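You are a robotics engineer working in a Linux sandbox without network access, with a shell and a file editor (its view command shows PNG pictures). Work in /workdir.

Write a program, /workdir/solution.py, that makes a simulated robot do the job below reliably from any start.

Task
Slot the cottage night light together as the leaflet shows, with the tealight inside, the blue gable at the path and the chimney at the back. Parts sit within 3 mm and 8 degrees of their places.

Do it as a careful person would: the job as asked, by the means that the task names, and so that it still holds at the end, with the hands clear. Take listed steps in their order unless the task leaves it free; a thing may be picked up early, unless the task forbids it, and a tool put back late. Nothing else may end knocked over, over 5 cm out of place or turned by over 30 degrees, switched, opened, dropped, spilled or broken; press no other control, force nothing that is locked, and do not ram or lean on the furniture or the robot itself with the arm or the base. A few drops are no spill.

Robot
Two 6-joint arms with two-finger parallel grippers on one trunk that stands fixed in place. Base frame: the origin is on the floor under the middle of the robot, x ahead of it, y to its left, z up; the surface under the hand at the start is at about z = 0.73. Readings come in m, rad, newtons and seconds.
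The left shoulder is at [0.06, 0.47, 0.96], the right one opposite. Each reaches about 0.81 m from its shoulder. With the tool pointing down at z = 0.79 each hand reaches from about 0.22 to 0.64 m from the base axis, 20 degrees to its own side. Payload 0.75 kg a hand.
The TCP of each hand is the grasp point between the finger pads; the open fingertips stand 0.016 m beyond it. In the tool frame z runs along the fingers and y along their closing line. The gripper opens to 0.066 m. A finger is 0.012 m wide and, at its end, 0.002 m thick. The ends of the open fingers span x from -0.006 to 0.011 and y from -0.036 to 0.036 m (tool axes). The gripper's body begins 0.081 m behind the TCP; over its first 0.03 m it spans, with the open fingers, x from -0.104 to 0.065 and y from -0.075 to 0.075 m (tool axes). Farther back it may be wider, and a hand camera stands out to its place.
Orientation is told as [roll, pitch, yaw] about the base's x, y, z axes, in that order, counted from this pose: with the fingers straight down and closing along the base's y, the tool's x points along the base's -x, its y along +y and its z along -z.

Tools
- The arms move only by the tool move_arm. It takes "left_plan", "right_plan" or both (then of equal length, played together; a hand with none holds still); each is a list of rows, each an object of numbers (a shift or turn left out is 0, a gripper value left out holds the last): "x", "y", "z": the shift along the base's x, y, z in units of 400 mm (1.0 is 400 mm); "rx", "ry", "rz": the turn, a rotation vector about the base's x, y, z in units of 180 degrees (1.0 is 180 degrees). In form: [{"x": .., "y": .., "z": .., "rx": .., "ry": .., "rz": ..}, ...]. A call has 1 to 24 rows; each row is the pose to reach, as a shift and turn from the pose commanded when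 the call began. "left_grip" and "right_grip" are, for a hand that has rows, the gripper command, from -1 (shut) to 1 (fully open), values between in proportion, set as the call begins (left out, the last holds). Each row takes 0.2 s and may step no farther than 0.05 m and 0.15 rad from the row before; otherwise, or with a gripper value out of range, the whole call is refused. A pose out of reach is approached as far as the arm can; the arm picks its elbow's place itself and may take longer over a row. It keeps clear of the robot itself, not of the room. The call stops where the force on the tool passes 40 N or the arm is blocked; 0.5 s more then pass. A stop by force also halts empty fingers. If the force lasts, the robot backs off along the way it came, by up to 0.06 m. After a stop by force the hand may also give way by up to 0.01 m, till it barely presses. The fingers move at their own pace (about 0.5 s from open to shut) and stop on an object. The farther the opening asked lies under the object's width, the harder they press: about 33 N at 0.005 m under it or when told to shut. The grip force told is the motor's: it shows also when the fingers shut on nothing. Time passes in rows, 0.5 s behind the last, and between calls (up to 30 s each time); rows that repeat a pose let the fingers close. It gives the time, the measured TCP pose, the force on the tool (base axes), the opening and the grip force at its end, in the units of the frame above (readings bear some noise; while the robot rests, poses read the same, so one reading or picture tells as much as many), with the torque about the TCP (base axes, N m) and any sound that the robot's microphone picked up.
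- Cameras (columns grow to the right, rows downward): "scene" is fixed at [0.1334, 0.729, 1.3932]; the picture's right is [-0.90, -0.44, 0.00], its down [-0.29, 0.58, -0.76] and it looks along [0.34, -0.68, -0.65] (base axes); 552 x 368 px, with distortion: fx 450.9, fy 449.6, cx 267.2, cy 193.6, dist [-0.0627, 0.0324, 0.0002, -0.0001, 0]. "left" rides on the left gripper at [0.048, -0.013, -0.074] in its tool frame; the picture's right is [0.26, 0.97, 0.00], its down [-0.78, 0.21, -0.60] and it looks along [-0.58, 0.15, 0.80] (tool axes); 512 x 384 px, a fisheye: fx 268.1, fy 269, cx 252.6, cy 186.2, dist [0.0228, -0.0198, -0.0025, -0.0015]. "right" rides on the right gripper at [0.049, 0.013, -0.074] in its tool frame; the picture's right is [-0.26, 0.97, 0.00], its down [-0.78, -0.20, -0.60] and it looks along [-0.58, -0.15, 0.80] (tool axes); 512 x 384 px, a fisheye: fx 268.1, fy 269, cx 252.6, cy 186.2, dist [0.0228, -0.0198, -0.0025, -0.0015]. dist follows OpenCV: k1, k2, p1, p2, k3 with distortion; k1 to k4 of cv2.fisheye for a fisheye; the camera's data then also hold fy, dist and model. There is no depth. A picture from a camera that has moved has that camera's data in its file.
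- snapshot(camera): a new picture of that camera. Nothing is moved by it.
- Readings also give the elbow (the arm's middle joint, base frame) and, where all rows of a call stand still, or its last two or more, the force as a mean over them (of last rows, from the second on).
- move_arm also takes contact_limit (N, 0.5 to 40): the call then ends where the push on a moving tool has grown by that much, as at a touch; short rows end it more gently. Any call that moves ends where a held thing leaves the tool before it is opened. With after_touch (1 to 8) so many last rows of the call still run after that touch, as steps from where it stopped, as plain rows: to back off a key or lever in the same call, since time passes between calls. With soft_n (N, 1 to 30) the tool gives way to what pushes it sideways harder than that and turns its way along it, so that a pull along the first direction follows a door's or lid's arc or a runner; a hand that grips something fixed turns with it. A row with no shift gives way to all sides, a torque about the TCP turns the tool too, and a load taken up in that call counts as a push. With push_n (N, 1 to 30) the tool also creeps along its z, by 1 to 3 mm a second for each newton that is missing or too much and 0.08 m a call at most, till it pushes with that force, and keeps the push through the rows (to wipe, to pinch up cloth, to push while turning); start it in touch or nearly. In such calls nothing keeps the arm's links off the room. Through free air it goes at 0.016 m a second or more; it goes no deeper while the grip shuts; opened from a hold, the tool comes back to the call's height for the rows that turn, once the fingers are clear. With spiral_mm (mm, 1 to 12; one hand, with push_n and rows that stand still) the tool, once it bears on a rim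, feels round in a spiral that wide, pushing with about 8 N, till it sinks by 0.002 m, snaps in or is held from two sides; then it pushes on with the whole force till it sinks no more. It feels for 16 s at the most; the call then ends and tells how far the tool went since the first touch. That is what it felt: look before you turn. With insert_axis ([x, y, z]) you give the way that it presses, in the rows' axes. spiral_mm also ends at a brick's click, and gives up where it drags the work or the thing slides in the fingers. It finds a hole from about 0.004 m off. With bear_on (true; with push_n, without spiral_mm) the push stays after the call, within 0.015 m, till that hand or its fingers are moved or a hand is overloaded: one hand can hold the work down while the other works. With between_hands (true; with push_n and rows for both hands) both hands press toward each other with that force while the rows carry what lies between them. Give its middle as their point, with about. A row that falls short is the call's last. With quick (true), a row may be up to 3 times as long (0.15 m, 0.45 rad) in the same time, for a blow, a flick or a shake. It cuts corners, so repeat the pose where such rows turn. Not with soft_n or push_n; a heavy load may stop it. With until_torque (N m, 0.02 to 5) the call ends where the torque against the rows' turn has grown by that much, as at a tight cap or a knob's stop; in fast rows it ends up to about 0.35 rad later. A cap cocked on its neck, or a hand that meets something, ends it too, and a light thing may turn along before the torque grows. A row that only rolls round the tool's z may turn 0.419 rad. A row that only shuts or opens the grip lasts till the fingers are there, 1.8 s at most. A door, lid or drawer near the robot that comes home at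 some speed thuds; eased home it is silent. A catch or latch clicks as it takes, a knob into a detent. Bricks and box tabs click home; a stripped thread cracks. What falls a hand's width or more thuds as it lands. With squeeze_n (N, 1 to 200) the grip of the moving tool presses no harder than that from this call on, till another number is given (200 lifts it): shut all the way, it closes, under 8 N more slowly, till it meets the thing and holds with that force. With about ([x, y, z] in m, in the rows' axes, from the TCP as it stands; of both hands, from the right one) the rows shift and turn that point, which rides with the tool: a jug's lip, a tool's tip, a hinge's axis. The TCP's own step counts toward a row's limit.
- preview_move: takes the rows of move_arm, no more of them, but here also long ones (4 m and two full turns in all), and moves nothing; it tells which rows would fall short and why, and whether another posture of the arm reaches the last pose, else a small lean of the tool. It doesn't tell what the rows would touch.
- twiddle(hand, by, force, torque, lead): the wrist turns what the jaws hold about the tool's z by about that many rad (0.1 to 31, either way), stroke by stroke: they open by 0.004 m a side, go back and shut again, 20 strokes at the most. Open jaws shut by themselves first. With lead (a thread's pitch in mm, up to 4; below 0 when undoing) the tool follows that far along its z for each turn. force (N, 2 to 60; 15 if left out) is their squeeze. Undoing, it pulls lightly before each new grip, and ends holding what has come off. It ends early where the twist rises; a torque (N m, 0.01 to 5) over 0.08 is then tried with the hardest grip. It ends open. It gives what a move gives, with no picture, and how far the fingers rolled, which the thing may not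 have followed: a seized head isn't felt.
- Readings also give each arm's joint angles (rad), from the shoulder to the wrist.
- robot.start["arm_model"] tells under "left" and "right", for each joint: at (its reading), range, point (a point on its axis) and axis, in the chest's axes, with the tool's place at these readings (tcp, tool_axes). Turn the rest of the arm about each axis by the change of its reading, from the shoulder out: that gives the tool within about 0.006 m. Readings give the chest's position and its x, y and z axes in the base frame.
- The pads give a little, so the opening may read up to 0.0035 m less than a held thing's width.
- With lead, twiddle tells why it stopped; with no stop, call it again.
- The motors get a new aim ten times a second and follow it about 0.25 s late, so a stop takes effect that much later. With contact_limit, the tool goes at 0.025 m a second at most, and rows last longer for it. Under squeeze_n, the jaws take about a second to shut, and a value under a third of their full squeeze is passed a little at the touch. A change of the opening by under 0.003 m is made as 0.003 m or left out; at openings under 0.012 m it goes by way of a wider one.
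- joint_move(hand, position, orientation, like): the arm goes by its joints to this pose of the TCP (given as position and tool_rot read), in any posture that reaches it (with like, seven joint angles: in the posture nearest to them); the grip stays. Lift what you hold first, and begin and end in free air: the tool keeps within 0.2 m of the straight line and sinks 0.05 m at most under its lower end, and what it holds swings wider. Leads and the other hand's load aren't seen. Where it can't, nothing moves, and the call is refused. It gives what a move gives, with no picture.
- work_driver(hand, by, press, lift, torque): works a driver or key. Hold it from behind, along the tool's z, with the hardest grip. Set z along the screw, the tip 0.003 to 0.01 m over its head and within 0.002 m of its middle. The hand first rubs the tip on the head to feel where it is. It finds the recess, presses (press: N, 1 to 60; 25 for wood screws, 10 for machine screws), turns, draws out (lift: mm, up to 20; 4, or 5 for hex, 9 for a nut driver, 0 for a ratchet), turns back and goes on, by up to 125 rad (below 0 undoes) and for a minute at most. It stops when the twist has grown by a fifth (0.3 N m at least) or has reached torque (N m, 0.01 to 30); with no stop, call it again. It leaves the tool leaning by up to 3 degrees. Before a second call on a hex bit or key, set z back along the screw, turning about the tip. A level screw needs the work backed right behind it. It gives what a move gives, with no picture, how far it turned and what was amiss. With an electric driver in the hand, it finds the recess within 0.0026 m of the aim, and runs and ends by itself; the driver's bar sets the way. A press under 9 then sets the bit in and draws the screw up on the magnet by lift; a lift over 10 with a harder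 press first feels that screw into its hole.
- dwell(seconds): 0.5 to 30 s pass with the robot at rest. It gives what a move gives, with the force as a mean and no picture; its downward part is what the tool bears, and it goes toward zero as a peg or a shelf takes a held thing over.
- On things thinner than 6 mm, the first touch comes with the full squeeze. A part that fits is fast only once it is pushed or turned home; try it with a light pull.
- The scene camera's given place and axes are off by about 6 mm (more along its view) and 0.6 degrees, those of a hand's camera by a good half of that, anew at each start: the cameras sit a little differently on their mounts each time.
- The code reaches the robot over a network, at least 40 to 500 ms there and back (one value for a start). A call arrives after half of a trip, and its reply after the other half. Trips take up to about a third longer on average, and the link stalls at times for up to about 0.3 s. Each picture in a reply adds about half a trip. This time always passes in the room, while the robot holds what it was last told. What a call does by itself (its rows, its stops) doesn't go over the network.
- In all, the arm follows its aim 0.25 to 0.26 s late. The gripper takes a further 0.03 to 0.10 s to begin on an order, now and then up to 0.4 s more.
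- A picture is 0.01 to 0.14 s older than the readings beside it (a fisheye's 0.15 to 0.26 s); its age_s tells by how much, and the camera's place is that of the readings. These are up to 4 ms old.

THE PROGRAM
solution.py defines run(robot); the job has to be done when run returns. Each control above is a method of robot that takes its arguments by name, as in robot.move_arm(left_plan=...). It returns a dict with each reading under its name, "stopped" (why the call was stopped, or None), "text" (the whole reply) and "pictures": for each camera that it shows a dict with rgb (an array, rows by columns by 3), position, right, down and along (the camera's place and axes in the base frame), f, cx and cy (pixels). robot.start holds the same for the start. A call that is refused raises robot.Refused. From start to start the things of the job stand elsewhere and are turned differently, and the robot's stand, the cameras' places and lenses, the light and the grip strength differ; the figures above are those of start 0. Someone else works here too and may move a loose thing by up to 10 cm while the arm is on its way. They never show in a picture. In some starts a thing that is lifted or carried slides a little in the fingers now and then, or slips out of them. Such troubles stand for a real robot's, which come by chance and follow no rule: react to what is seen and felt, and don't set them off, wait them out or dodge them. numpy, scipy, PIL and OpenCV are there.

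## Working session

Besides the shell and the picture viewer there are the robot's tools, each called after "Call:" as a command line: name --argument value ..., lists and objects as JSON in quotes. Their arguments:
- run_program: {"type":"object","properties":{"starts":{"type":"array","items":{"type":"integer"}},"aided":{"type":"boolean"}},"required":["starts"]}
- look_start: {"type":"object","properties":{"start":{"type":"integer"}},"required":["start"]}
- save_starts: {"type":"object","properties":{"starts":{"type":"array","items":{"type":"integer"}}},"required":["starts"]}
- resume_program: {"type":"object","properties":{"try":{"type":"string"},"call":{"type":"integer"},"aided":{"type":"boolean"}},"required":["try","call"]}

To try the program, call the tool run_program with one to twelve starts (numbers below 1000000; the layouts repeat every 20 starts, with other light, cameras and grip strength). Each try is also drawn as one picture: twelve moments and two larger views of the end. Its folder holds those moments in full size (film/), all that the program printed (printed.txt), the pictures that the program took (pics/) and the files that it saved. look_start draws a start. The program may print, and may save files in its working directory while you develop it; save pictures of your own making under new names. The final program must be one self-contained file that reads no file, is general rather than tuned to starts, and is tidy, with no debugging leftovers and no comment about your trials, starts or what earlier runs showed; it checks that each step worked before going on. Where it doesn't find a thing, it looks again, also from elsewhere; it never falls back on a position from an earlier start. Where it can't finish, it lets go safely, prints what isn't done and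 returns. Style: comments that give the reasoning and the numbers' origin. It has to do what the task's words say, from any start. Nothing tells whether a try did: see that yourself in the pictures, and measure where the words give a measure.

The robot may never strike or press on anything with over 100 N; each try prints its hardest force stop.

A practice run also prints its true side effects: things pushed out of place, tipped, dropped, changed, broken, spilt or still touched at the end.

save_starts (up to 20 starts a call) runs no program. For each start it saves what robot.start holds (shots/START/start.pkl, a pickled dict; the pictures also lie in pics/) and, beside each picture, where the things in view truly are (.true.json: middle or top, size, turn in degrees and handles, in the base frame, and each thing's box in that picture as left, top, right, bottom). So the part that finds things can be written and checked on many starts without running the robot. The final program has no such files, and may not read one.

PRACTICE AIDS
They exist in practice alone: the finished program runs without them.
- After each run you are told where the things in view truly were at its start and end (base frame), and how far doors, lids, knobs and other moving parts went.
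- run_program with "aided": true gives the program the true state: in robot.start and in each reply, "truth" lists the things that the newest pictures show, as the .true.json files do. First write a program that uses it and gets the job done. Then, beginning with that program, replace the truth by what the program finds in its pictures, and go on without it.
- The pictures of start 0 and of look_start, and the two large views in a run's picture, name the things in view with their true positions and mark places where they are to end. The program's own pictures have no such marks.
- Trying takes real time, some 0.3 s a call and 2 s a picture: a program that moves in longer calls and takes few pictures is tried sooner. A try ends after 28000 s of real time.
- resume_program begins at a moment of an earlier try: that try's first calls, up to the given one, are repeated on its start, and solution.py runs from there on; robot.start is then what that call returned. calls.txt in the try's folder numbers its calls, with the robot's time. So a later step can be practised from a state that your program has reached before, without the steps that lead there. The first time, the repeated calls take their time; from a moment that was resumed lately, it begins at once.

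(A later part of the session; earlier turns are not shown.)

```bash
cd /workdir; ls runs | tail -3; head -80 runs/008_start0/log.txt | cut -c1-170
```

```text
007_start3
008_start0
008_start1
[0] start [-931.02  406.01 1086.38    1.24 1665.81 -924.85]
[1] sync [ 0.17 -5.08 -2.09  1.02  0.17  1.19]
[4] left arrive [ -4.71 -10.47  15.89  -3.05 -14.14   5.03]
[5]   dwell [ 0.84 -0.22  3.85  0.55 -2.77  0.7 ]
[5]   want [ -6.25 -11.6   12.23  -1.52 -12.06   4.91]
[6]      miss [  0.71   9.66 -12.85   3.63  13.33  -0.44] mm [ 1.03  0.37 -1.26] sag [ -0.42 -15.21 -17.71   2.6    4.97   0.89]
[7]      miss [ 0.26 -1.34  0.85 -3.22  1.77  2.89] mm [-0.67  0.17  0.44] sag [ -0.16 -16.54 -16.86  -0.62   6.74   3.78]
[8]      miss [-1.04 -1.45  1.38 -2.78 -9.45  1.46] mm [-0.07 -1.93  0.34] sag [ -1.19 -17.99 -15.49  -3.4   -2.71   5.24]
[8]   want [ 0.47  2.97 -1.83  1.31 -5.04  0.33]
[9]      miss [-0.68 -0.6   4.54  1.79  2.48 -9.93] mm [-0.9   1.45 -1.  ] sag [ -1.87 -18.59 -10.95  -1.61  -0.22  -4.69]
[10]      miss [ 3.56 -0.2  -3.09 -1.67  2.3   4.23] mm [1.5  0.45 1.  ] sag [  1.69 -18.79 -14.04  -3.28   2.07  -0.46]
[11]      miss [-1.27  0.66  7.8   1.91 -5.68 -1.57] mm [-0.8   0.75 -2.6 ] sag [  0.42 -18.13  -6.23  -1.37  -3.61  -2.03]
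[11]   want [ -7.77  -3.72  17.46   0.11 -12.99  -9.44]
[12]      miss [ 2.09  1.14 -5.66  0.64  6.06  7.37] mm [1.17 0.38 1.05] sag [  2.52 -17.   -11.9   -0.73   2.45   5.34]
[13]      miss [-6.22  0.57 -3.28  0.43  2.08 -9.91] mm [-2.43 -2.02  0.65] sag [ -3.71 -16.42 -15.17  -0.3    4.53  -4.56]
[14]      miss [ 2.44 -2.5   1.84 -0.09 -0.85 -3.12] mm [0.97 0.78 0.75] sag [ -1.27 -18.92 -13.33  -0.39   3.67  -7.68]
[14]   want [ 10.17  -9.23   9.95  -5.25 -11.52   9.3 ]
[15]      miss [ 2.28 -1.73  3.16 -2.55 -2.14 11.7 ] mm [ 0.41  0.64 -0.03] sag [  1.01 -20.65 -10.17  -2.94   1.54   4.02]
[16]      miss [-0.63  2.5  -3.66 -0.28  3.89 -0.83] mm [-0.29 -0.26 -0.23] sag [  0.38 -18.15 -13.83  -3.21   5.43   3.19]
[17]      miss [-0.24 -0.2   0.79  8.19 -1.74 -0.62] mm [ 1.31  0.64 -0.13] sag [  0.14 -18.35 -13.05   4.98   3.68   2.57]
[17]   want [ -2.37  12.11 -19.01  13.48  16.03  -4.75]
[18]      miss [ 1.09 -3.75  7.14 -6.17 -6.05  1.73] mm [-0.8   0.09 -0.14] sag [  1.23 -22.1   -5.9   -1.19  -2.37   4.31]
[19]      miss [-4.28 -2.19  3.02  6.38 -2.76 -6.79] mm [-0.9  -0.41  0.26] sag [ -3.04 -24.29  -2.88   5.19  -5.13  -2.48]
[20]      miss [ 2.78  6.14 -7.71 -6.13  4.72  3.48] mm [ 0.6  -0.51 -0.94] sag [ -0.27 -18.15 -10.59  -0.95  -0.41   1.  ]
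[20]   want [  1.9   -0.6    2.27 -13.05  -2.99   5.04]
[21]      miss [-0.33  0.21 -0.86 -2.    3.36 -0.04] mm [-0.71  0.09  0.14] sag [ -0.6  -17.94 -11.45  -2.95   2.96   0.96]
[22]      miss [-0.15 -0.46  5.12  8.21 -6.93 -7.4 ] mm [ 1.29  0.79 -1.26] sag [ -0.74 -18.4   -6.33   5.26  -3.97   0.96]
[23]      miss [ 0.81  2.66 -9.01 -4.3   9.27 -3.3 ] mm [-0.11 -0.61  1.24] sag [  0.06 -15.74 -15.34   0.97   5.3   -2.34]
[23]   want [ 1.79 13.33 -0.94 -1.88 -7.73 -4.72]
[24]      miss [ 1.09 -5.48  7.73 -1.78 -1.22  6.57] mm [-0.6  1.4  0.6] sag [  1.15 -21.22  -7.61  -0.81   4.08   4.23]
[25]      miss [-0.26 -0.3  -0.85  0.12 -2.45 -4.3 ] mm [ 0.3 -0.7  0.4] sag [  0.89 -21.52  -8.46  -0.68   1.63  -0.07]
[26]      miss [-2.05  1.1   3.91  3.95 -2.66 -3.12] mm [-0.6  0.4 -1.7] sag [ -1.16 -20.42  -4.55   3.27  -1.03  -3.19]
[26]   want [ -2.05   9.87  15.99   3.95 -23.51  -3.12]
[27]      miss [ 1.85 -0.88 -5.07 -3.82 -0.03  2.99] mm [ 1.  -1.2  1.9] sag [  0.69 -21.3   -9.62  -0.55  -1.06  -0.2 ]
[28]      miss [-3.26  2.93  0.96  1.39  5.86 -3.69] mm [-2.1  0.7 -1.8] sag [ -2.57 -18.36  -8.66   0.84  -1.06  -3.89]
[29]      miss [ 0.79 -0.28 -5.8   1.73 -0.8   0.26] mm [ 1.6 -1.2  1.8] sag [ -1.78 -18.64 -14.46   2.57  -1.86  -3.63]
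[32] left arrive [-0.47  2.05 -4.62  1.01 -0.1  10.21]
[33]   dwell [ 0.63  1.24  0.46 -1.46  0.06  1.09]
[33]   want [ 1.23 -2.94 -0.64 -7.54 -3.17 22.21]
[34]      miss [-2.33  0.09 -0.53  5.11  6.6  -2.51] mm [-0.85  0.87  0.08] sag [ -0.85 -26.7   -0.75   1.99  -3.39   3.18]
[35]      miss [ 0.63  5.03  1.72 -1.51  0.3  -2.31] mm [-0.55  1.07 -3.22] sag [ -0.22 -21.67   0.97   0.48  -3.09   0.87]
[36]      miss [  0.13   2.08 -17.73   2.82   1.72   1.73] mm [ 2.85 -3.73  3.88] sag [ -0.09 -19.59 -16.76   3.3   -3.09   2.6 ]
[36]   want [ -1.03  10.15 -31.28  17.68  15.4   -1.9 ]
[37]      miss [ 0.62 -3.48 11.31 -0.79  2.93 -1.34] mm [-1.55  3.08 -1.34] sag [  0.53 -23.06  -5.45   2.51  -0.16   1.26]
[38]      miss [-0.92 -2.78  4.67 -1.66 -8.58  1.37] mm [-0.35 -1.02  0.16] sag [ -0.38 -25.84  -0.78   0.85  -8.75   2.63]
[39]      miss [ 2.36  1.83 -5.83 -2.2   5.37 -1.14] mm [0.95 0.08 0.66] sag [  1.97 -24.01  -6.61  -1.35  -3.38   1.49]
[39]   want [ 3.28 -6.01  8.79 -1.34 -9.92 -7.06]
[40]      miss [-2.71  1.69 -2.73  0.01  3.24 -0.42] mm [-1.3  -0.68 -0.14] sag [ -0.74 -22.32  -9.34  -1.34  -0.13   1.07]
[41]      miss [ 2.79 -1.93  5.23  0.98 -3.79  2.74] mm [ 1.2   1.32 -0.44] sag [  2.05 -24.24  -4.11  -0.36  -3.92   3.82]
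[42]      miss [-3.24  0.62 -3.86 -2.82  4.54 -0.02] mm [-1.9  -1.28  0.76] sag [ -1.19 -23.62  -7.97  -3.18   0.62   3.79]
[42]   want [ -4.93  -3.32   3.39 -14.58   0.08  -4.51]
[43]      miss [ 1.72  1.52 -1.99  6.67  0.83 -2.8 ] mm [ 2.01  0.9  -0.27] sag [  0.53 -22.1   -9.96   3.49   0.62   0.99]
[44]      miss [-3.79 -2.07  5.96 -2.76 -5.87 -2.19] mm [-2.39 -1.   -0.57] sag [ -3.26 -24.17  -4.     0.73  -5.26  -1.2 ]
[45]      miss [ 7.15 -1.71 -1.07 -5.13  0.77  8.51] mm [2.71 1.1  1.23] sag [  3.89 -25.88  -5.07  -4.4   -4.49   7.31]
[45]   want [  3.89   7.   -22.25   4.    17.47   4.34]
[46]      miss [ -6.57   0.18   1.98   4.03   0.05 -10.11] mm [-2.74 -0.87 -0.66] sag [ -2.68 -25.7   -3.09  -0.37  -4.43  -2.81]
[47]      miss [ 6.99 -0.3  -5.92 -3.8  -0.23  5.88] mm [ 3.56 -0.07  1.84] sag [  4.31 -25.99  -9.02  -4.17  -4.43   3.08]
[48]      miss [-6.98 -0.53  3.68  5.91 -1.81 -6.1 ] mm [-2.64 -0.77 -0.76] sag [ -2.67 -26.53  -5.33   1.73  -4.43  -3.03]
[48]   want [ -4.07  -7.62  21.09  13.41 -17.11  -0.94]
[49]      miss [ 4.35  2.78 -0.87 -4.62  0.49  3.25] mm [ 1.18  0.92 -1.27] sag [  1.68 -23.75  -6.2   -2.89  -3.95   0.22]
[50]      miss [-2.73  0.58  2.66  2.97 -2.08  0.72] mm [-1.02 -0.08 -1.07] sag [ -1.05 -23.17  -3.54   0.08  -6.03   0.94]
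[51]      miss [ 4.01 -1.   -2.1  -2.19  1.11 -1.86] mm [1.78 0.42 1.13] sag [  2.95 -24.17  -5.64  -2.11  -4.92  -0.92]
[51]   want [  3.95  15.79  -3.76 -12.79  -9.46  -1.91]
[52]      miss [-2.69  2.64  2.67  2.62  6.82  4.45] mm [-2.1  1.7 -2.2] sag [  0.26 -21.53  -2.98   0.51   1.9    3.53]
[53]      miss [ 2.83  1.42 -9.85 -6.57  0.32 -1.95] mm [ 1.6 -2.2  2. ] sag [  3.1  -20.11 -12.83  -6.06   2.21   1.58]
[54]      miss [-1.95 -3.88  9.91  2.9  -9.56  3.11] mm [-0.7  0.2 -0.7] sag [  1.15 -23.99  -2.92  -3.16  -7.35   4.69]
[54]   want [ -1.95   7.55  16.31   2.9  -27.39   3.11]
[55]      miss [-1.1  -0.01 -0.34  1.92 -0.53 -4.77] mm [-0.1 -0.3  0.1] sag [  0.05 -24.    -3.26  -1.24  -7.88  -0.08]
[56]      miss [ 2.18  0.98 -2.64 -3.48 11.01  0.45] mm [-0.3  1.6  0.2] sag [  2.23 -23.02  -5.89  -4.72   3.13   0.36]
[57]      miss [-2.92  1.29 -3.2   3.82  2.41 -0.27] mm [-0.6 -0.7  0.2] sag [ -0.69 -21.73  -9.09  -0.9    5.54   0.09]
[60] left arrive [ 5.91  1.21 -2.79  0.46 -1.22 -3.27]
[61]   dwell [ 0.04 -0.04  1.87 -0.   -1.83  0.04]
[61]   want [ 3.99 -1.62 -6.34  4.12 -1.4  -1.92]
[62]      miss [-1.64  6.54 -2.28 -3.28  7.51  1.4 ] mm [-1.7  -0.82 -2.48] sag [  2.57 -14.04  -9.93  -6.28   0.81   4.72]
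[63]      miss [-1.24 -4.34  0.83  6.7  -2.65 -8.15] mm [0.8  0.38 1.82] sag [  1.33 -18.38  -9.1    0.41  -1.83  -3.43]
[64]      miss [-0.91 -1.22  2.    0.55 -2.79  5.55] mm [-0.1  -0.32  0.02] sag [  0.42 -19.59  -7.1    0.97  -4.63   2.12]
[64]   want [ 4.36 -2.84 10.65 -1.55 -6.65  1.49]
[65]      miss [-1.65  6.27 -8.87 -0.53 11.78 -4.84] mm [-0.35 -0.8  -0.51] sag [ -1.23 -13.32 -15.97   0.44   7.15  -2.72]
[66]      miss [ 2.43 -7.91  9.18  0.17 -9.9   7.9 ] mm [0.15 1.2  1.19] sag [  1.2  -21.23  -6.78   0.61  -2.74   5.18]
[67]      miss [ 0.39  2.59 -1.11 -0.89  0.5  -2.71] mm [ 0.05  0.   -0.91] sag [  1.59 -18.64  -7.89  -0.28  -2.24   2.47]
```

```bash
cd /workdir && ls && wc -l src/*.py dev/*.py
```

```text
build.py
dev
old
pics
runs
shots
solution.py
src
start0
v
  110 src/00_head.py
  178 src/10_shapes.py
  120 src/12_parts.py
   86 src/15_belief.py
  233 src/20_vision.py
  213 src/30_arm.py
   30 dev/c1.py
   19 dev/c2.py
   31 dev/c3.py
   31 dev/c4.py
   49 dev/dv.py
   38 dev/geo.py
   49 dev/hooks.py
   21 dev/kin.py
   14 dev/m1.py
   24 dev/m2.py
   49 dev/m3.py
   39 dev/m4.py
   61 dev/m5.py
   12 dev/mont.py
   15 dev/t1.py
   17 dev/x1.py
   54 dev/x_base.py
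 1493 total
```

```bash
cd /workdir && cat src/00_head.py src/10_shapes.py src/12_parts.py
```

```text
"""Slots the cottage night light together."""

from itertools import product

import cv2
import numpy as np
from scipy.spatial import ConvexHull
from scipy.spatial.transform import Rotation

MM = 0.001
DEG = np.pi / 180
UP = np.array([0.0, 0.0, 1.0])


# ---------------------------------------------------------------------------------------------
# Poses: 4 x 4 matrices
# ---------------------------------------------------------------------------------------------

def pose(place=(0, 0, 0), turn=None):
    T = np.eye(4)
    T[:3, 3] = place
    if turn is not None:
        T[:3, :3] = turn
    return T


def rot(vector):
    return cv2.Rodrigues(np.asarray(vector, float))[0]


def rot_vector(R):
    return Rotation.from_matrix(R).as_rotvec()


def nudge(six):
    """The pose of a shift (first three numbers) and a rotation vector (last three)."""
    return pose(six[:3], rot(six[3:6]))


def as_six(T):
    return np.r_[T[:3, 3], rot_vector(T[:3, :3])]


def flat(x=0.0, y=0.0, z=0.0, yaw=0.0):
    return pose((x, y, z), rot((0, 0, yaw)))


def inv(T):
    return pose(-T[:3, :3].T @ T[:3, 3], T[:3, :3].T)


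def adjoint(T):
    """Turns a small shift and turn in T's own axes into a twist (shift at the origin, turn) outside."""
    R = T[:3, :3]
    return np.block([[R, np.cross(T[:3, 3], R.T).T], [np.zeros((3, 3)), R]])


def between(A, B, share):
    """The pose that lies this share of the way from A to B."""
    turn = rot(rot_vector(B[:3, :3] @ A[:3, :3].T) * share)
    return pose(A[:3, 3] + share * (B[:3, 3] - A[:3, 3]), turn @ A[:3, :3])


def apart(A, B):
    """Distance and angle between two poses."""
    return norm(A[:3, 3] - B[:3, 3]), norm(rot_vector(A[:3, :3].T @ B[:3, :3]))


def carry(T, points):
    """The points under the pose T, or under each of several poses."""
    shift = T[:3, 3] if T.ndim == 2 else T[..., None, :3, 3]
    return np.asarray(points, float) @ np.swapaxes(T[..., :3, :3], -1, -2) + shift


def shifted(T, by):
    """T moved along the axes of the frame that it is given in."""
    return pose(by) @ T


def yaw_of(T):
    return np.arctan2(T[1, 0], T[0, 0])


def tilt_of(T):
    return np.arccos(np.clip(T[2, 2], -1, 1))


def wrap(angle):
    return (angle + np.pi) % (2 * np.pi) - np.pi


def unit(v):
    v = np.asarray(v, float)
    return v / (np.linalg.norm(v, axis=-1, keepdims=True) + 1e-12)


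def norm(v):
    return np.linalg.norm(v, axis=-1)


def swing(a, b):
    """The least rotation that turns the direction a into b."""
    axis = np.cross(unit(a), unit(b))
    return rot(unit(axis) * np.arctan2(norm(axis), unit(a) @ unit(b)))


def spread(x, y, z, about_x, about_y, about_z):
    """Six standard deviations, given in millimetres and degrees."""
    return np.array([x * MM, y * MM, z * MM, about_x * DEG, about_y * DEG, about_z * DEG])


# ---------------------------------------------------------------------------------------------
# Shapes: solids that know their edges and what they hide
# ---------------------------------------------------------------------------------------------

# Surfaces, as the mean and the spread of ln(red/green) and ln(blue/green) once the table is made
# neutral. HOLE and GRIP are only known to be dark, ANY stands for what lies behind an outline.
WOOD, PLY, BURNT, BLUE, GREEN, RED, CLAY, WHITE, BLACK, SLATE, STONE, AMBER, HOLE, GRIP, ANY = range(15)
TINTS = np.array([
    (0.12, -0.36, 0.07, 0.13), (0.08, -0.30, 0.08, 0.13), (0.22, -0.12, 0.14, 0.14),
    (-0.38, 0.36, 0.16, 0.14), (-0.50, -0.36, 0.22, 0.20), (1.00, 0.02, 0.30, 0.14),
    (0.42, -0.36, 0.14, 0.18), (0.00, 0.03, 0.06, 0.08), (0.00, 0.05, 0.15, 0.15),
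    (-0.09, 0.15, 0.06, 0.08), (0.27, -0.25, 0.10, 0.12), (0.25, -0.85, 0.14, 0.35),
    (0.0, 0.0, 9.0, 9.0), (0.00, 0.04, 0.10, 0.12), (0.0, 0.0, 9.0, 9.0)])
# Rank of brightness; surfaces two ranks apart always show which of them is the darker.
SHADES = np.array([4, 3, 1, 2, 2, 2, 2, 5, 0, 2, 2, 3, 0, 0, np.nan])
BEARINGS = unit([way for way in product((-1, 0, 1), repeat=3) if any(way)])


class Shape:
    """Edges, cut into short pieces, and the volumes that can hide them. Built in millimetres."""

    PIECE = 2.0  # about three pixels at the working distance of 0.18 m

    def __init__(self):
        self.edges = []
        self.volumes = []
        self.corners = np.zeros((0, 3))
        self.bounds = []  # for each volume, how far it reaches along each of the BEARINGS

    def edge(self, a, b, faces, smooth=False):
        """faces: twice (outward normal, way into the face, its width, its surface)."""
        self.edges.append(np.r_[a, b, smooth, np.hstack(faces[0]), np.hstack(faces[1])])

    def volume(self, points, inside):
        points = np.array(points, float)
        self.volumes.append((points.min(0), points.max(0), inside))
        self.corners = np.vstack([self.corners, points * MM])
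        self.bounds.append((points * MM @ BEARINGS.T).max(0))

    def prism(self, outline, y0, y1, cap, rim, breadth=15.0):
        """A counter-clockwise outline in x and z, drawn out from y0 to y1."""
        p = np.array([(x, 0, z) for x, z in outline], float)
        way = unit(np.roll(p, -1, 0) - p)
        length = norm(np.roll(p, -1, 0) - p)
        out = np.c_[way[:, 2], 0 * length, -way[:, 0]]
        for i in range(len(p)):
            for y, side in ((y0, -1), (y1, 1)):
                self.edge(p[i] + (0, y, 0), p[(i + 1) % len(p)] + (0, y, 0),
                          [((0, side, 0), -out[i], breadth, cap), (out[i], (0, -side, 0), y1 - y0, rim)])
            self.edge(p[i] + (0, y0, 0), p[i] + (0, y1, 0),
                      [(out[i], way[i], length[i], rim), (out[i - 1], -way[i - 1], length[i - 1], rim)])
        low = p.min(0)[::2] - 1
        mask = np.zeros(((p.max(0)[::2] - low + 2) * 5).astype(int)[::-1], np.uint8)
        cv2.fillPoly(mask, [np.round((p[:, ::2] - low) * 5).astype(np.int32)], 1)
        mask = cv2.erode(mask, np.ones((5, 5), np.uint8)) > 0

        def inside(q):
            ij = np.clip(np.round((q[..., ::2] - low) * 5).astype(int), 0, np.array(mask.shape[::-1]) - 1)
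            return mask[ij[..., 1], ij[..., 0]]
        self.volume(np.vstack([p + (0, y0, 0), p + (0, y1, 0)]), inside)
        return self

    def lathe(self, profile, at=(0, 0, 0), sides=32):
        """(radius, z, surface of the next stretch), from the foot's axis outward and up."""
        angles = np.arange(sides + 1) * 2 * np.pi / sides
        spoke = np.c_[np.cos(angles), np.sin(angles), 0 * angles]
        middle = unit(spoke[1:] + spoke[:-1])
        up = np.array([0.0, 0, 1])
        rz = np.array([q[:2] for q in profile], float)
        way, length = unit(np.diff(rz, axis=0)), norm(np.diff(rz, axis=0))
        ring = rz[:, None, :1] * spoke + rz[:, None, 1:] * up + at
        for i in range(len(way)):
            out, along = way[i, 1] * middle - way[i, 0] * up, way[i, 0] * middle + way[i, 1] * up
            surface = profile[i][2]
            for k in range(sides):
                if abs(way[i, 1]) > 0.1:
                    round_ = np.cross(up, spoke[k])
                    self.edge(ring[i, k], ring[i + 1, k], [(out[k], round_, np.inf, surface),
                                                           (out[k - 1], -round_, np.inf, surface)], True)
                if i:
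                    before = profile[i - 1][2]
                    smooth = way[i] @ way[i - 1] > 0.6 and surface == before
                    self.edge(ring[i, k], ring[i, k + 1], [
                        (out[k], along[k], np.inf if smooth else length[i], surface),
                        (way[i - 1, 1] * middle[k] - way[i - 1, 0] * up,
                         -way[i - 1, 0] * middle[k] - way[i - 1, 1] * up,
                         np.inf if smooth else length[i - 1], before)], smooth)
        rising = rz[:np.argmax(rz[:, 1]) + 1]

        def inside(q):
            q = q - at
            return np.hypot(q[..., 0], q[..., 1]) < np.interp(q[..., 2], rising[:, 1], rising[:, 0]) - 0.4
        self.volume(ring[:, :-1:2].reshape(-1, 3), inside)
        return self

    def block(self, points, surface=None):
        """The convex hull of some points; without a surface it only hides and obstructs."""
        points = np.array(points, float)
        hull = ConvexHull(points)
        planes = hull.equations
        for i, corners in enumerate(hull.simplices if surface is not None else ()):
            for j in hull.neighbors[i]:
                if i < j and planes[i, :3] @ planes[j, :3] < 0.995:
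                    a, b = points[np.intersect1d(corners, hull.simplices[j])]
                    faces = []
                    for k in (i, j):
                        way = unit(np.cross(planes[k, :3], b - a))
                        reach = (points[np.abs(points @ planes[k, :3] + planes[k, 3]) < 0.3] - a) @ way
                        reach = reach[np.argmax(np.abs(reach))]
                        faces.append((planes[k, :3], way * np.sign(reach), abs(reach), surface))
                    self.edge(a, b, faces)
        planes = np.unique(planes.round(4), axis=0)
        self.volume(points, lambda q: (q @ planes[:, :3].T + planes[:, 3]).max(-1) < -0.3)
        return self

    def mark(self, points, normal, surface, around):
        """A convex patch on a face: a slot's mouth, a window or a painted spot."""
        points = np.array(points, float)
        for a, b in zip(points, np.roll(points, -1, 0)):
            way = unit(np.cross(normal, b - a))
            way *= np.sign((points.mean(0) - a) @ way)
            self.edge(a, b, [(normal, -way, 15.0, around), (normal, way, ((points - a) @ way).max(), surface)])
        return self

    def done(self):
        edges = np.array(self.edges).reshape(-1, 23)
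        counts = np.ceil(norm(edges[:, 3:6] - edges[:, :3]) / self.PIECE).astype(int)
        edges = np.repeat(edges, counts, 0)
        part = np.concatenate([(np.arange(n) + 0.5) / n for n in counts] + [[]])[:, None]
        self.points = (edges[:, :3] + part * (edges[:, 3:6] - edges[:, :3])) * MM
        self.spans = (edges[:, 3:6] - edges[:, :3]) / np.repeat(counts, counts)[:, None] * MM
        self.smooth = edges[:, 6] > 0
        faces = edges[:, 7:].reshape(-1, 2, 8)
        self.normals, self.ways = faces[..., :3], faces[..., 3:6]
        self.widths, self.surfaces = faces[..., 6] * MM, faces[..., 7].astype(int)
        self.middle = (self.corners.min(0) + self.corners.max(0)) / 2
        self.radius = norm(self.corners - self.middle).max()
        return self

    def distance(self, points):
        """How far the points (own frame) are from the shape at least; negative inside."""
        reach = points @ BEARINGS.T
        return np.min([(reach - bounds).max(-1) for bounds in self.bounds], axis=0)

    def hides(self, points, eye):
        """Which of the points the shape hides from the eye, all in the shape's own frame."""
        points = points / MM
        way = eye / MM - points
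        length = norm(way)
        way = way / length[:, None] + 1e-9
        hidden = np.zeros(len(points), bool)
        for low, high, inside in self.volumes:
            a, b = (low + 0.25 - points) / way, (high - 0.25 - points) / way
            enter, leave = np.minimum(a, b).max(1).clip(0), np.minimum(np.maximum(a, b).min(1), length)
            k = np.nonzero((leave > enter) & ~hidden)[0]
            if len(k):
                t = enter[k, None] + (leave - enter)[k, None] * np.linspace(0.01, 0.99, 24)
                hidden[k] = inside(points[k, None] + t[..., None] * way[k, None]).any(1)
        return hidden


def oblong(x, y, half_x, half_y):
    return [(x + i * half_x, y + j * half_y) for i, j in ((-1, -1), (1, -1), (1, 1), (-1, 1))]


def oval(x, y, half_x, half_y, sides=24):
    return [(x + half_x * np.cos(a), y + half_y * np.sin(a)) for a in np.arange(sides) * 2 * np.pi / sides]


def box(xs, ys, zs):
    return [(x, y, z) for x in xs for y in ys for z in zs]


def mirrored(half):
    """A whole outline from its right half, which is given from the bottom up."""
    return list(half) + [(-x, z) for x, z in half[::-1] if x > 0]



# ---------------------------------------------------------------------------------------------
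# The kit, in millimetres, as measured in close pictures. A panel's frame has x along it, y through
# it and z up from the edge that it stands on. The base's frame lies on its top, the path toward -y.
# ---------------------------------------------------------------------------------------------

PITCH = 0.82  # rise over run of gables and roof
TIERS = [(24, 0), (13, 20), (19, 20), (9, 40), (14.2, 40)]
GABLE_SLOTS, RECESS, SNOWMAN_HOLE = ((0, -10), (0, 54)), (0, 22), (-75, -30)
TREE_SLOTS, FENCE_SLOTS = ((-88, 25), (88, 25)), ((-65, -65), (65, -65))
SLOT = 2.3  # half the width of every slot, for 4 mm plywood
BASE_HEIGHT, RACK_HEIGHT = 16 * MM, 12 * MM


def level(points, z=0):
    return [(x, y, z) for x, y in points]


def base_shape():
    shape = Shape().block(box((-120, 120), (-80, 80), (-16, 0)), WOOD)
    holes = [oblong(*at, half, SLOT) for slots, half in ((GABLE_SLOTS, 20.3), (TREE_SLOTS, 12.3), (FENCE_SLOTS, 18.3))
             for at in slots]
    for hole in holes + [oval(*RECESS, 19.4, 19.4, 48), oval(*SNOWMAN_HOLE, 6.6, 6.6)]:
        shape.mark(level(hole), UP, HOLE, WOOD)
    for stone in ((-2.3, -24.4), (2.2, -39.2), (-2.4, -53.9), (2.2, -68.5)):
        shape.mark(level(oval(*stone, 8.3, 5.8)), UP, STONE, WOOD)
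    return shape.done()


def rack_shape():
    return Shape().block(box((-120, 120), (-140, 140), (-12, 0)), SLATE).done()


def tab(half):
    return [(half - 1.4, -9.5), (half, -8), (half, 0)]


def panel(half_outline, paint, windows=(), patches=()):
    """windows: x, z and half the size of a window of four panes."""
    shape = Shape().prism(mirrored(half_outline), -2, 2, paint, BURNT)
    panes = [oblong(x + i * (half + 0.9) / 2, z + j * (half + 0.9) / 2, (half - 0.9) / 2, (half - 0.9) / 2)
             for x, z, half in windows for i in (-1, 1) for j in (-1, 1)]
    for side in (-1, 1):
        for patch in panes + list(patches):
            shape.mark([(x, 2 * side, z) for x, z in patch], (0, side, 0), AMBER, paint)
    return shape.done()


def gable_shape(door):
    outline = tab(20) + [(46, 0), (46, 50.3), (39.5, 55.6), (38.35, 54), (38.35, 26), (33.65, 26), (33.65, 58),
                         (32.5, 61.3), (0, 88)]
    if door:
        return panel(outline, BLUE, [(0, 58.2, 5.2)])
    return panel(outline, PLY, [(-15, 28, 6.3), (15, 28, 6.3)])


def wall_shape():
    return panel([(28.45, 0), (29.65, 2.5), (29.65, 26.3), (34.35, 26.3), (34.35, 2.5), (35.55, 0), (44, 0), (44, 52)],
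                 PLY, [(-13, 28, 6.25), (13, 28, 6.25)])


def tabbed_shape():
    return panel(tab(12) + TIERS + [(5, 59.5), (2.35, 56.5), (2.35, 30)], GREEN)


def pointed_shape():
    return panel([(2.35, 30), (2.35, 2.8), (3.6, 0)] + TIERS + [(0, 71)], GREEN)


def fence_shape():
    pickets = [(x + dx, z) for x in (25, 12.5)
               for dx, z in ((4.7, 23.2), (0, 28.4), (-4.7, 23.2), (-4.7, 16.2), (-7.8, 16.2))]
    return panel(tab(18) + [(29.7, 0)] + pickets + [(4.7, 23.2), (0, 28.4)], WHITE)


PEG = (0, 32.5, 16.5)  # its foot, in the roof's frame: y along the ridge, from the peak of the underside


def roof_shape():
    shape = Shape().prism(mirrored([(0, 0), (54.1, -44.4), (56.1, -42), (5.4, -0.4), (5.4, 16.5)]), -50, 50, RED, RED, 3)
    return shape.lathe([(3.6, 0, RED), (3.6, 9.6, RED), (3, 10.5, RED), (0, 10.5, RED)], PEG, 16).done()


def tealight_shape():
    shape = Shape().lathe([(0, 0, WHITE), (18.2, 0, WHITE), (19, 1.4, WHITE), (19, 23, WHITE), (0, 23, WHITE)])
    return shape.lathe([(2.6, 23, AMBER), (4.5, 29, AMBER), (3.5, 33.7, AMBER), (0, 41.4, AMBER)], sides=12).done()


def pot_shape():
    shape = Shape().lathe([(0, 0, CLAY), (8.8, 0, CLAY), (8.8, 23, CLAY), (10.6, 23, CLAY), (10.6, 27, CLAY), (0, 27, CLAY)])
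    for z, side in ((0, -1), (27, 1)):
        shape.mark(level(oval(0, 0, 4.2, 4.2, 16), z), (0, 0, side), HOLE, CLAY)
    return shape.done()


def snowman_shape():
    """Its frame lies under its body; the peg hangs below."""
    return Shape().lathe([(0, -10, WHITE), (5.1, -10, WHITE), (6.3, -8.5, WHITE), (6.3, 0, WHITE), (9, 0, WHITE),
                          (11.2, 3.4, WHITE), (11.2, 12.5, WHITE), (7, 18.2, RED), (7, 20.8, WHITE), (6.5, 21.5, WHITE),
                          (6.5, 32, BLACK), (8, 32, BLACK), (8, 33.4, BLACK), (5, 33.4, BLACK), (5, 41, BLACK),
                          (0, 41, BLACK)], sides=24).done()


def finger_shape(side):
    """In the tool's frame with the grip shut: a wedge that is thinnest at its tip, and its knuckle."""
    wedge = box((-0.7, 9.3), (0.1, 1.6), (15,)) + box((-25.9, 23.85), (7, 31), (-56,))
    knuckle = [(x, y, z) for x, z in oval(16, -57, 13, 14, 8) + [(-26, -54), (-24, -85), (22, -85)] for y in (5.5, 30)]
    return Shape().block(np.array(wedge) * (1, side, 1), GRIP).block(np.array(knuckle) * (1, side, 1)).done()


HOUSING = [((-22, 22), (-75, 75), (-112, -81)), ((-104, -45), (-32, 32), (-150, -100)), ((25, 65), (-28, 28), (-102, -78)),
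           ((-45, 30), (-32, 32), (-225, -112))]  # the fingers' rail, the two cameras and the wrist


def housing_shape():
    shape = Shape()
    for sides in HOUSING[:2] + HOUSING[3:]:  # without the block that the hand's own lens lies in
        shape.block(box(*sides))
    return shape.done()
```

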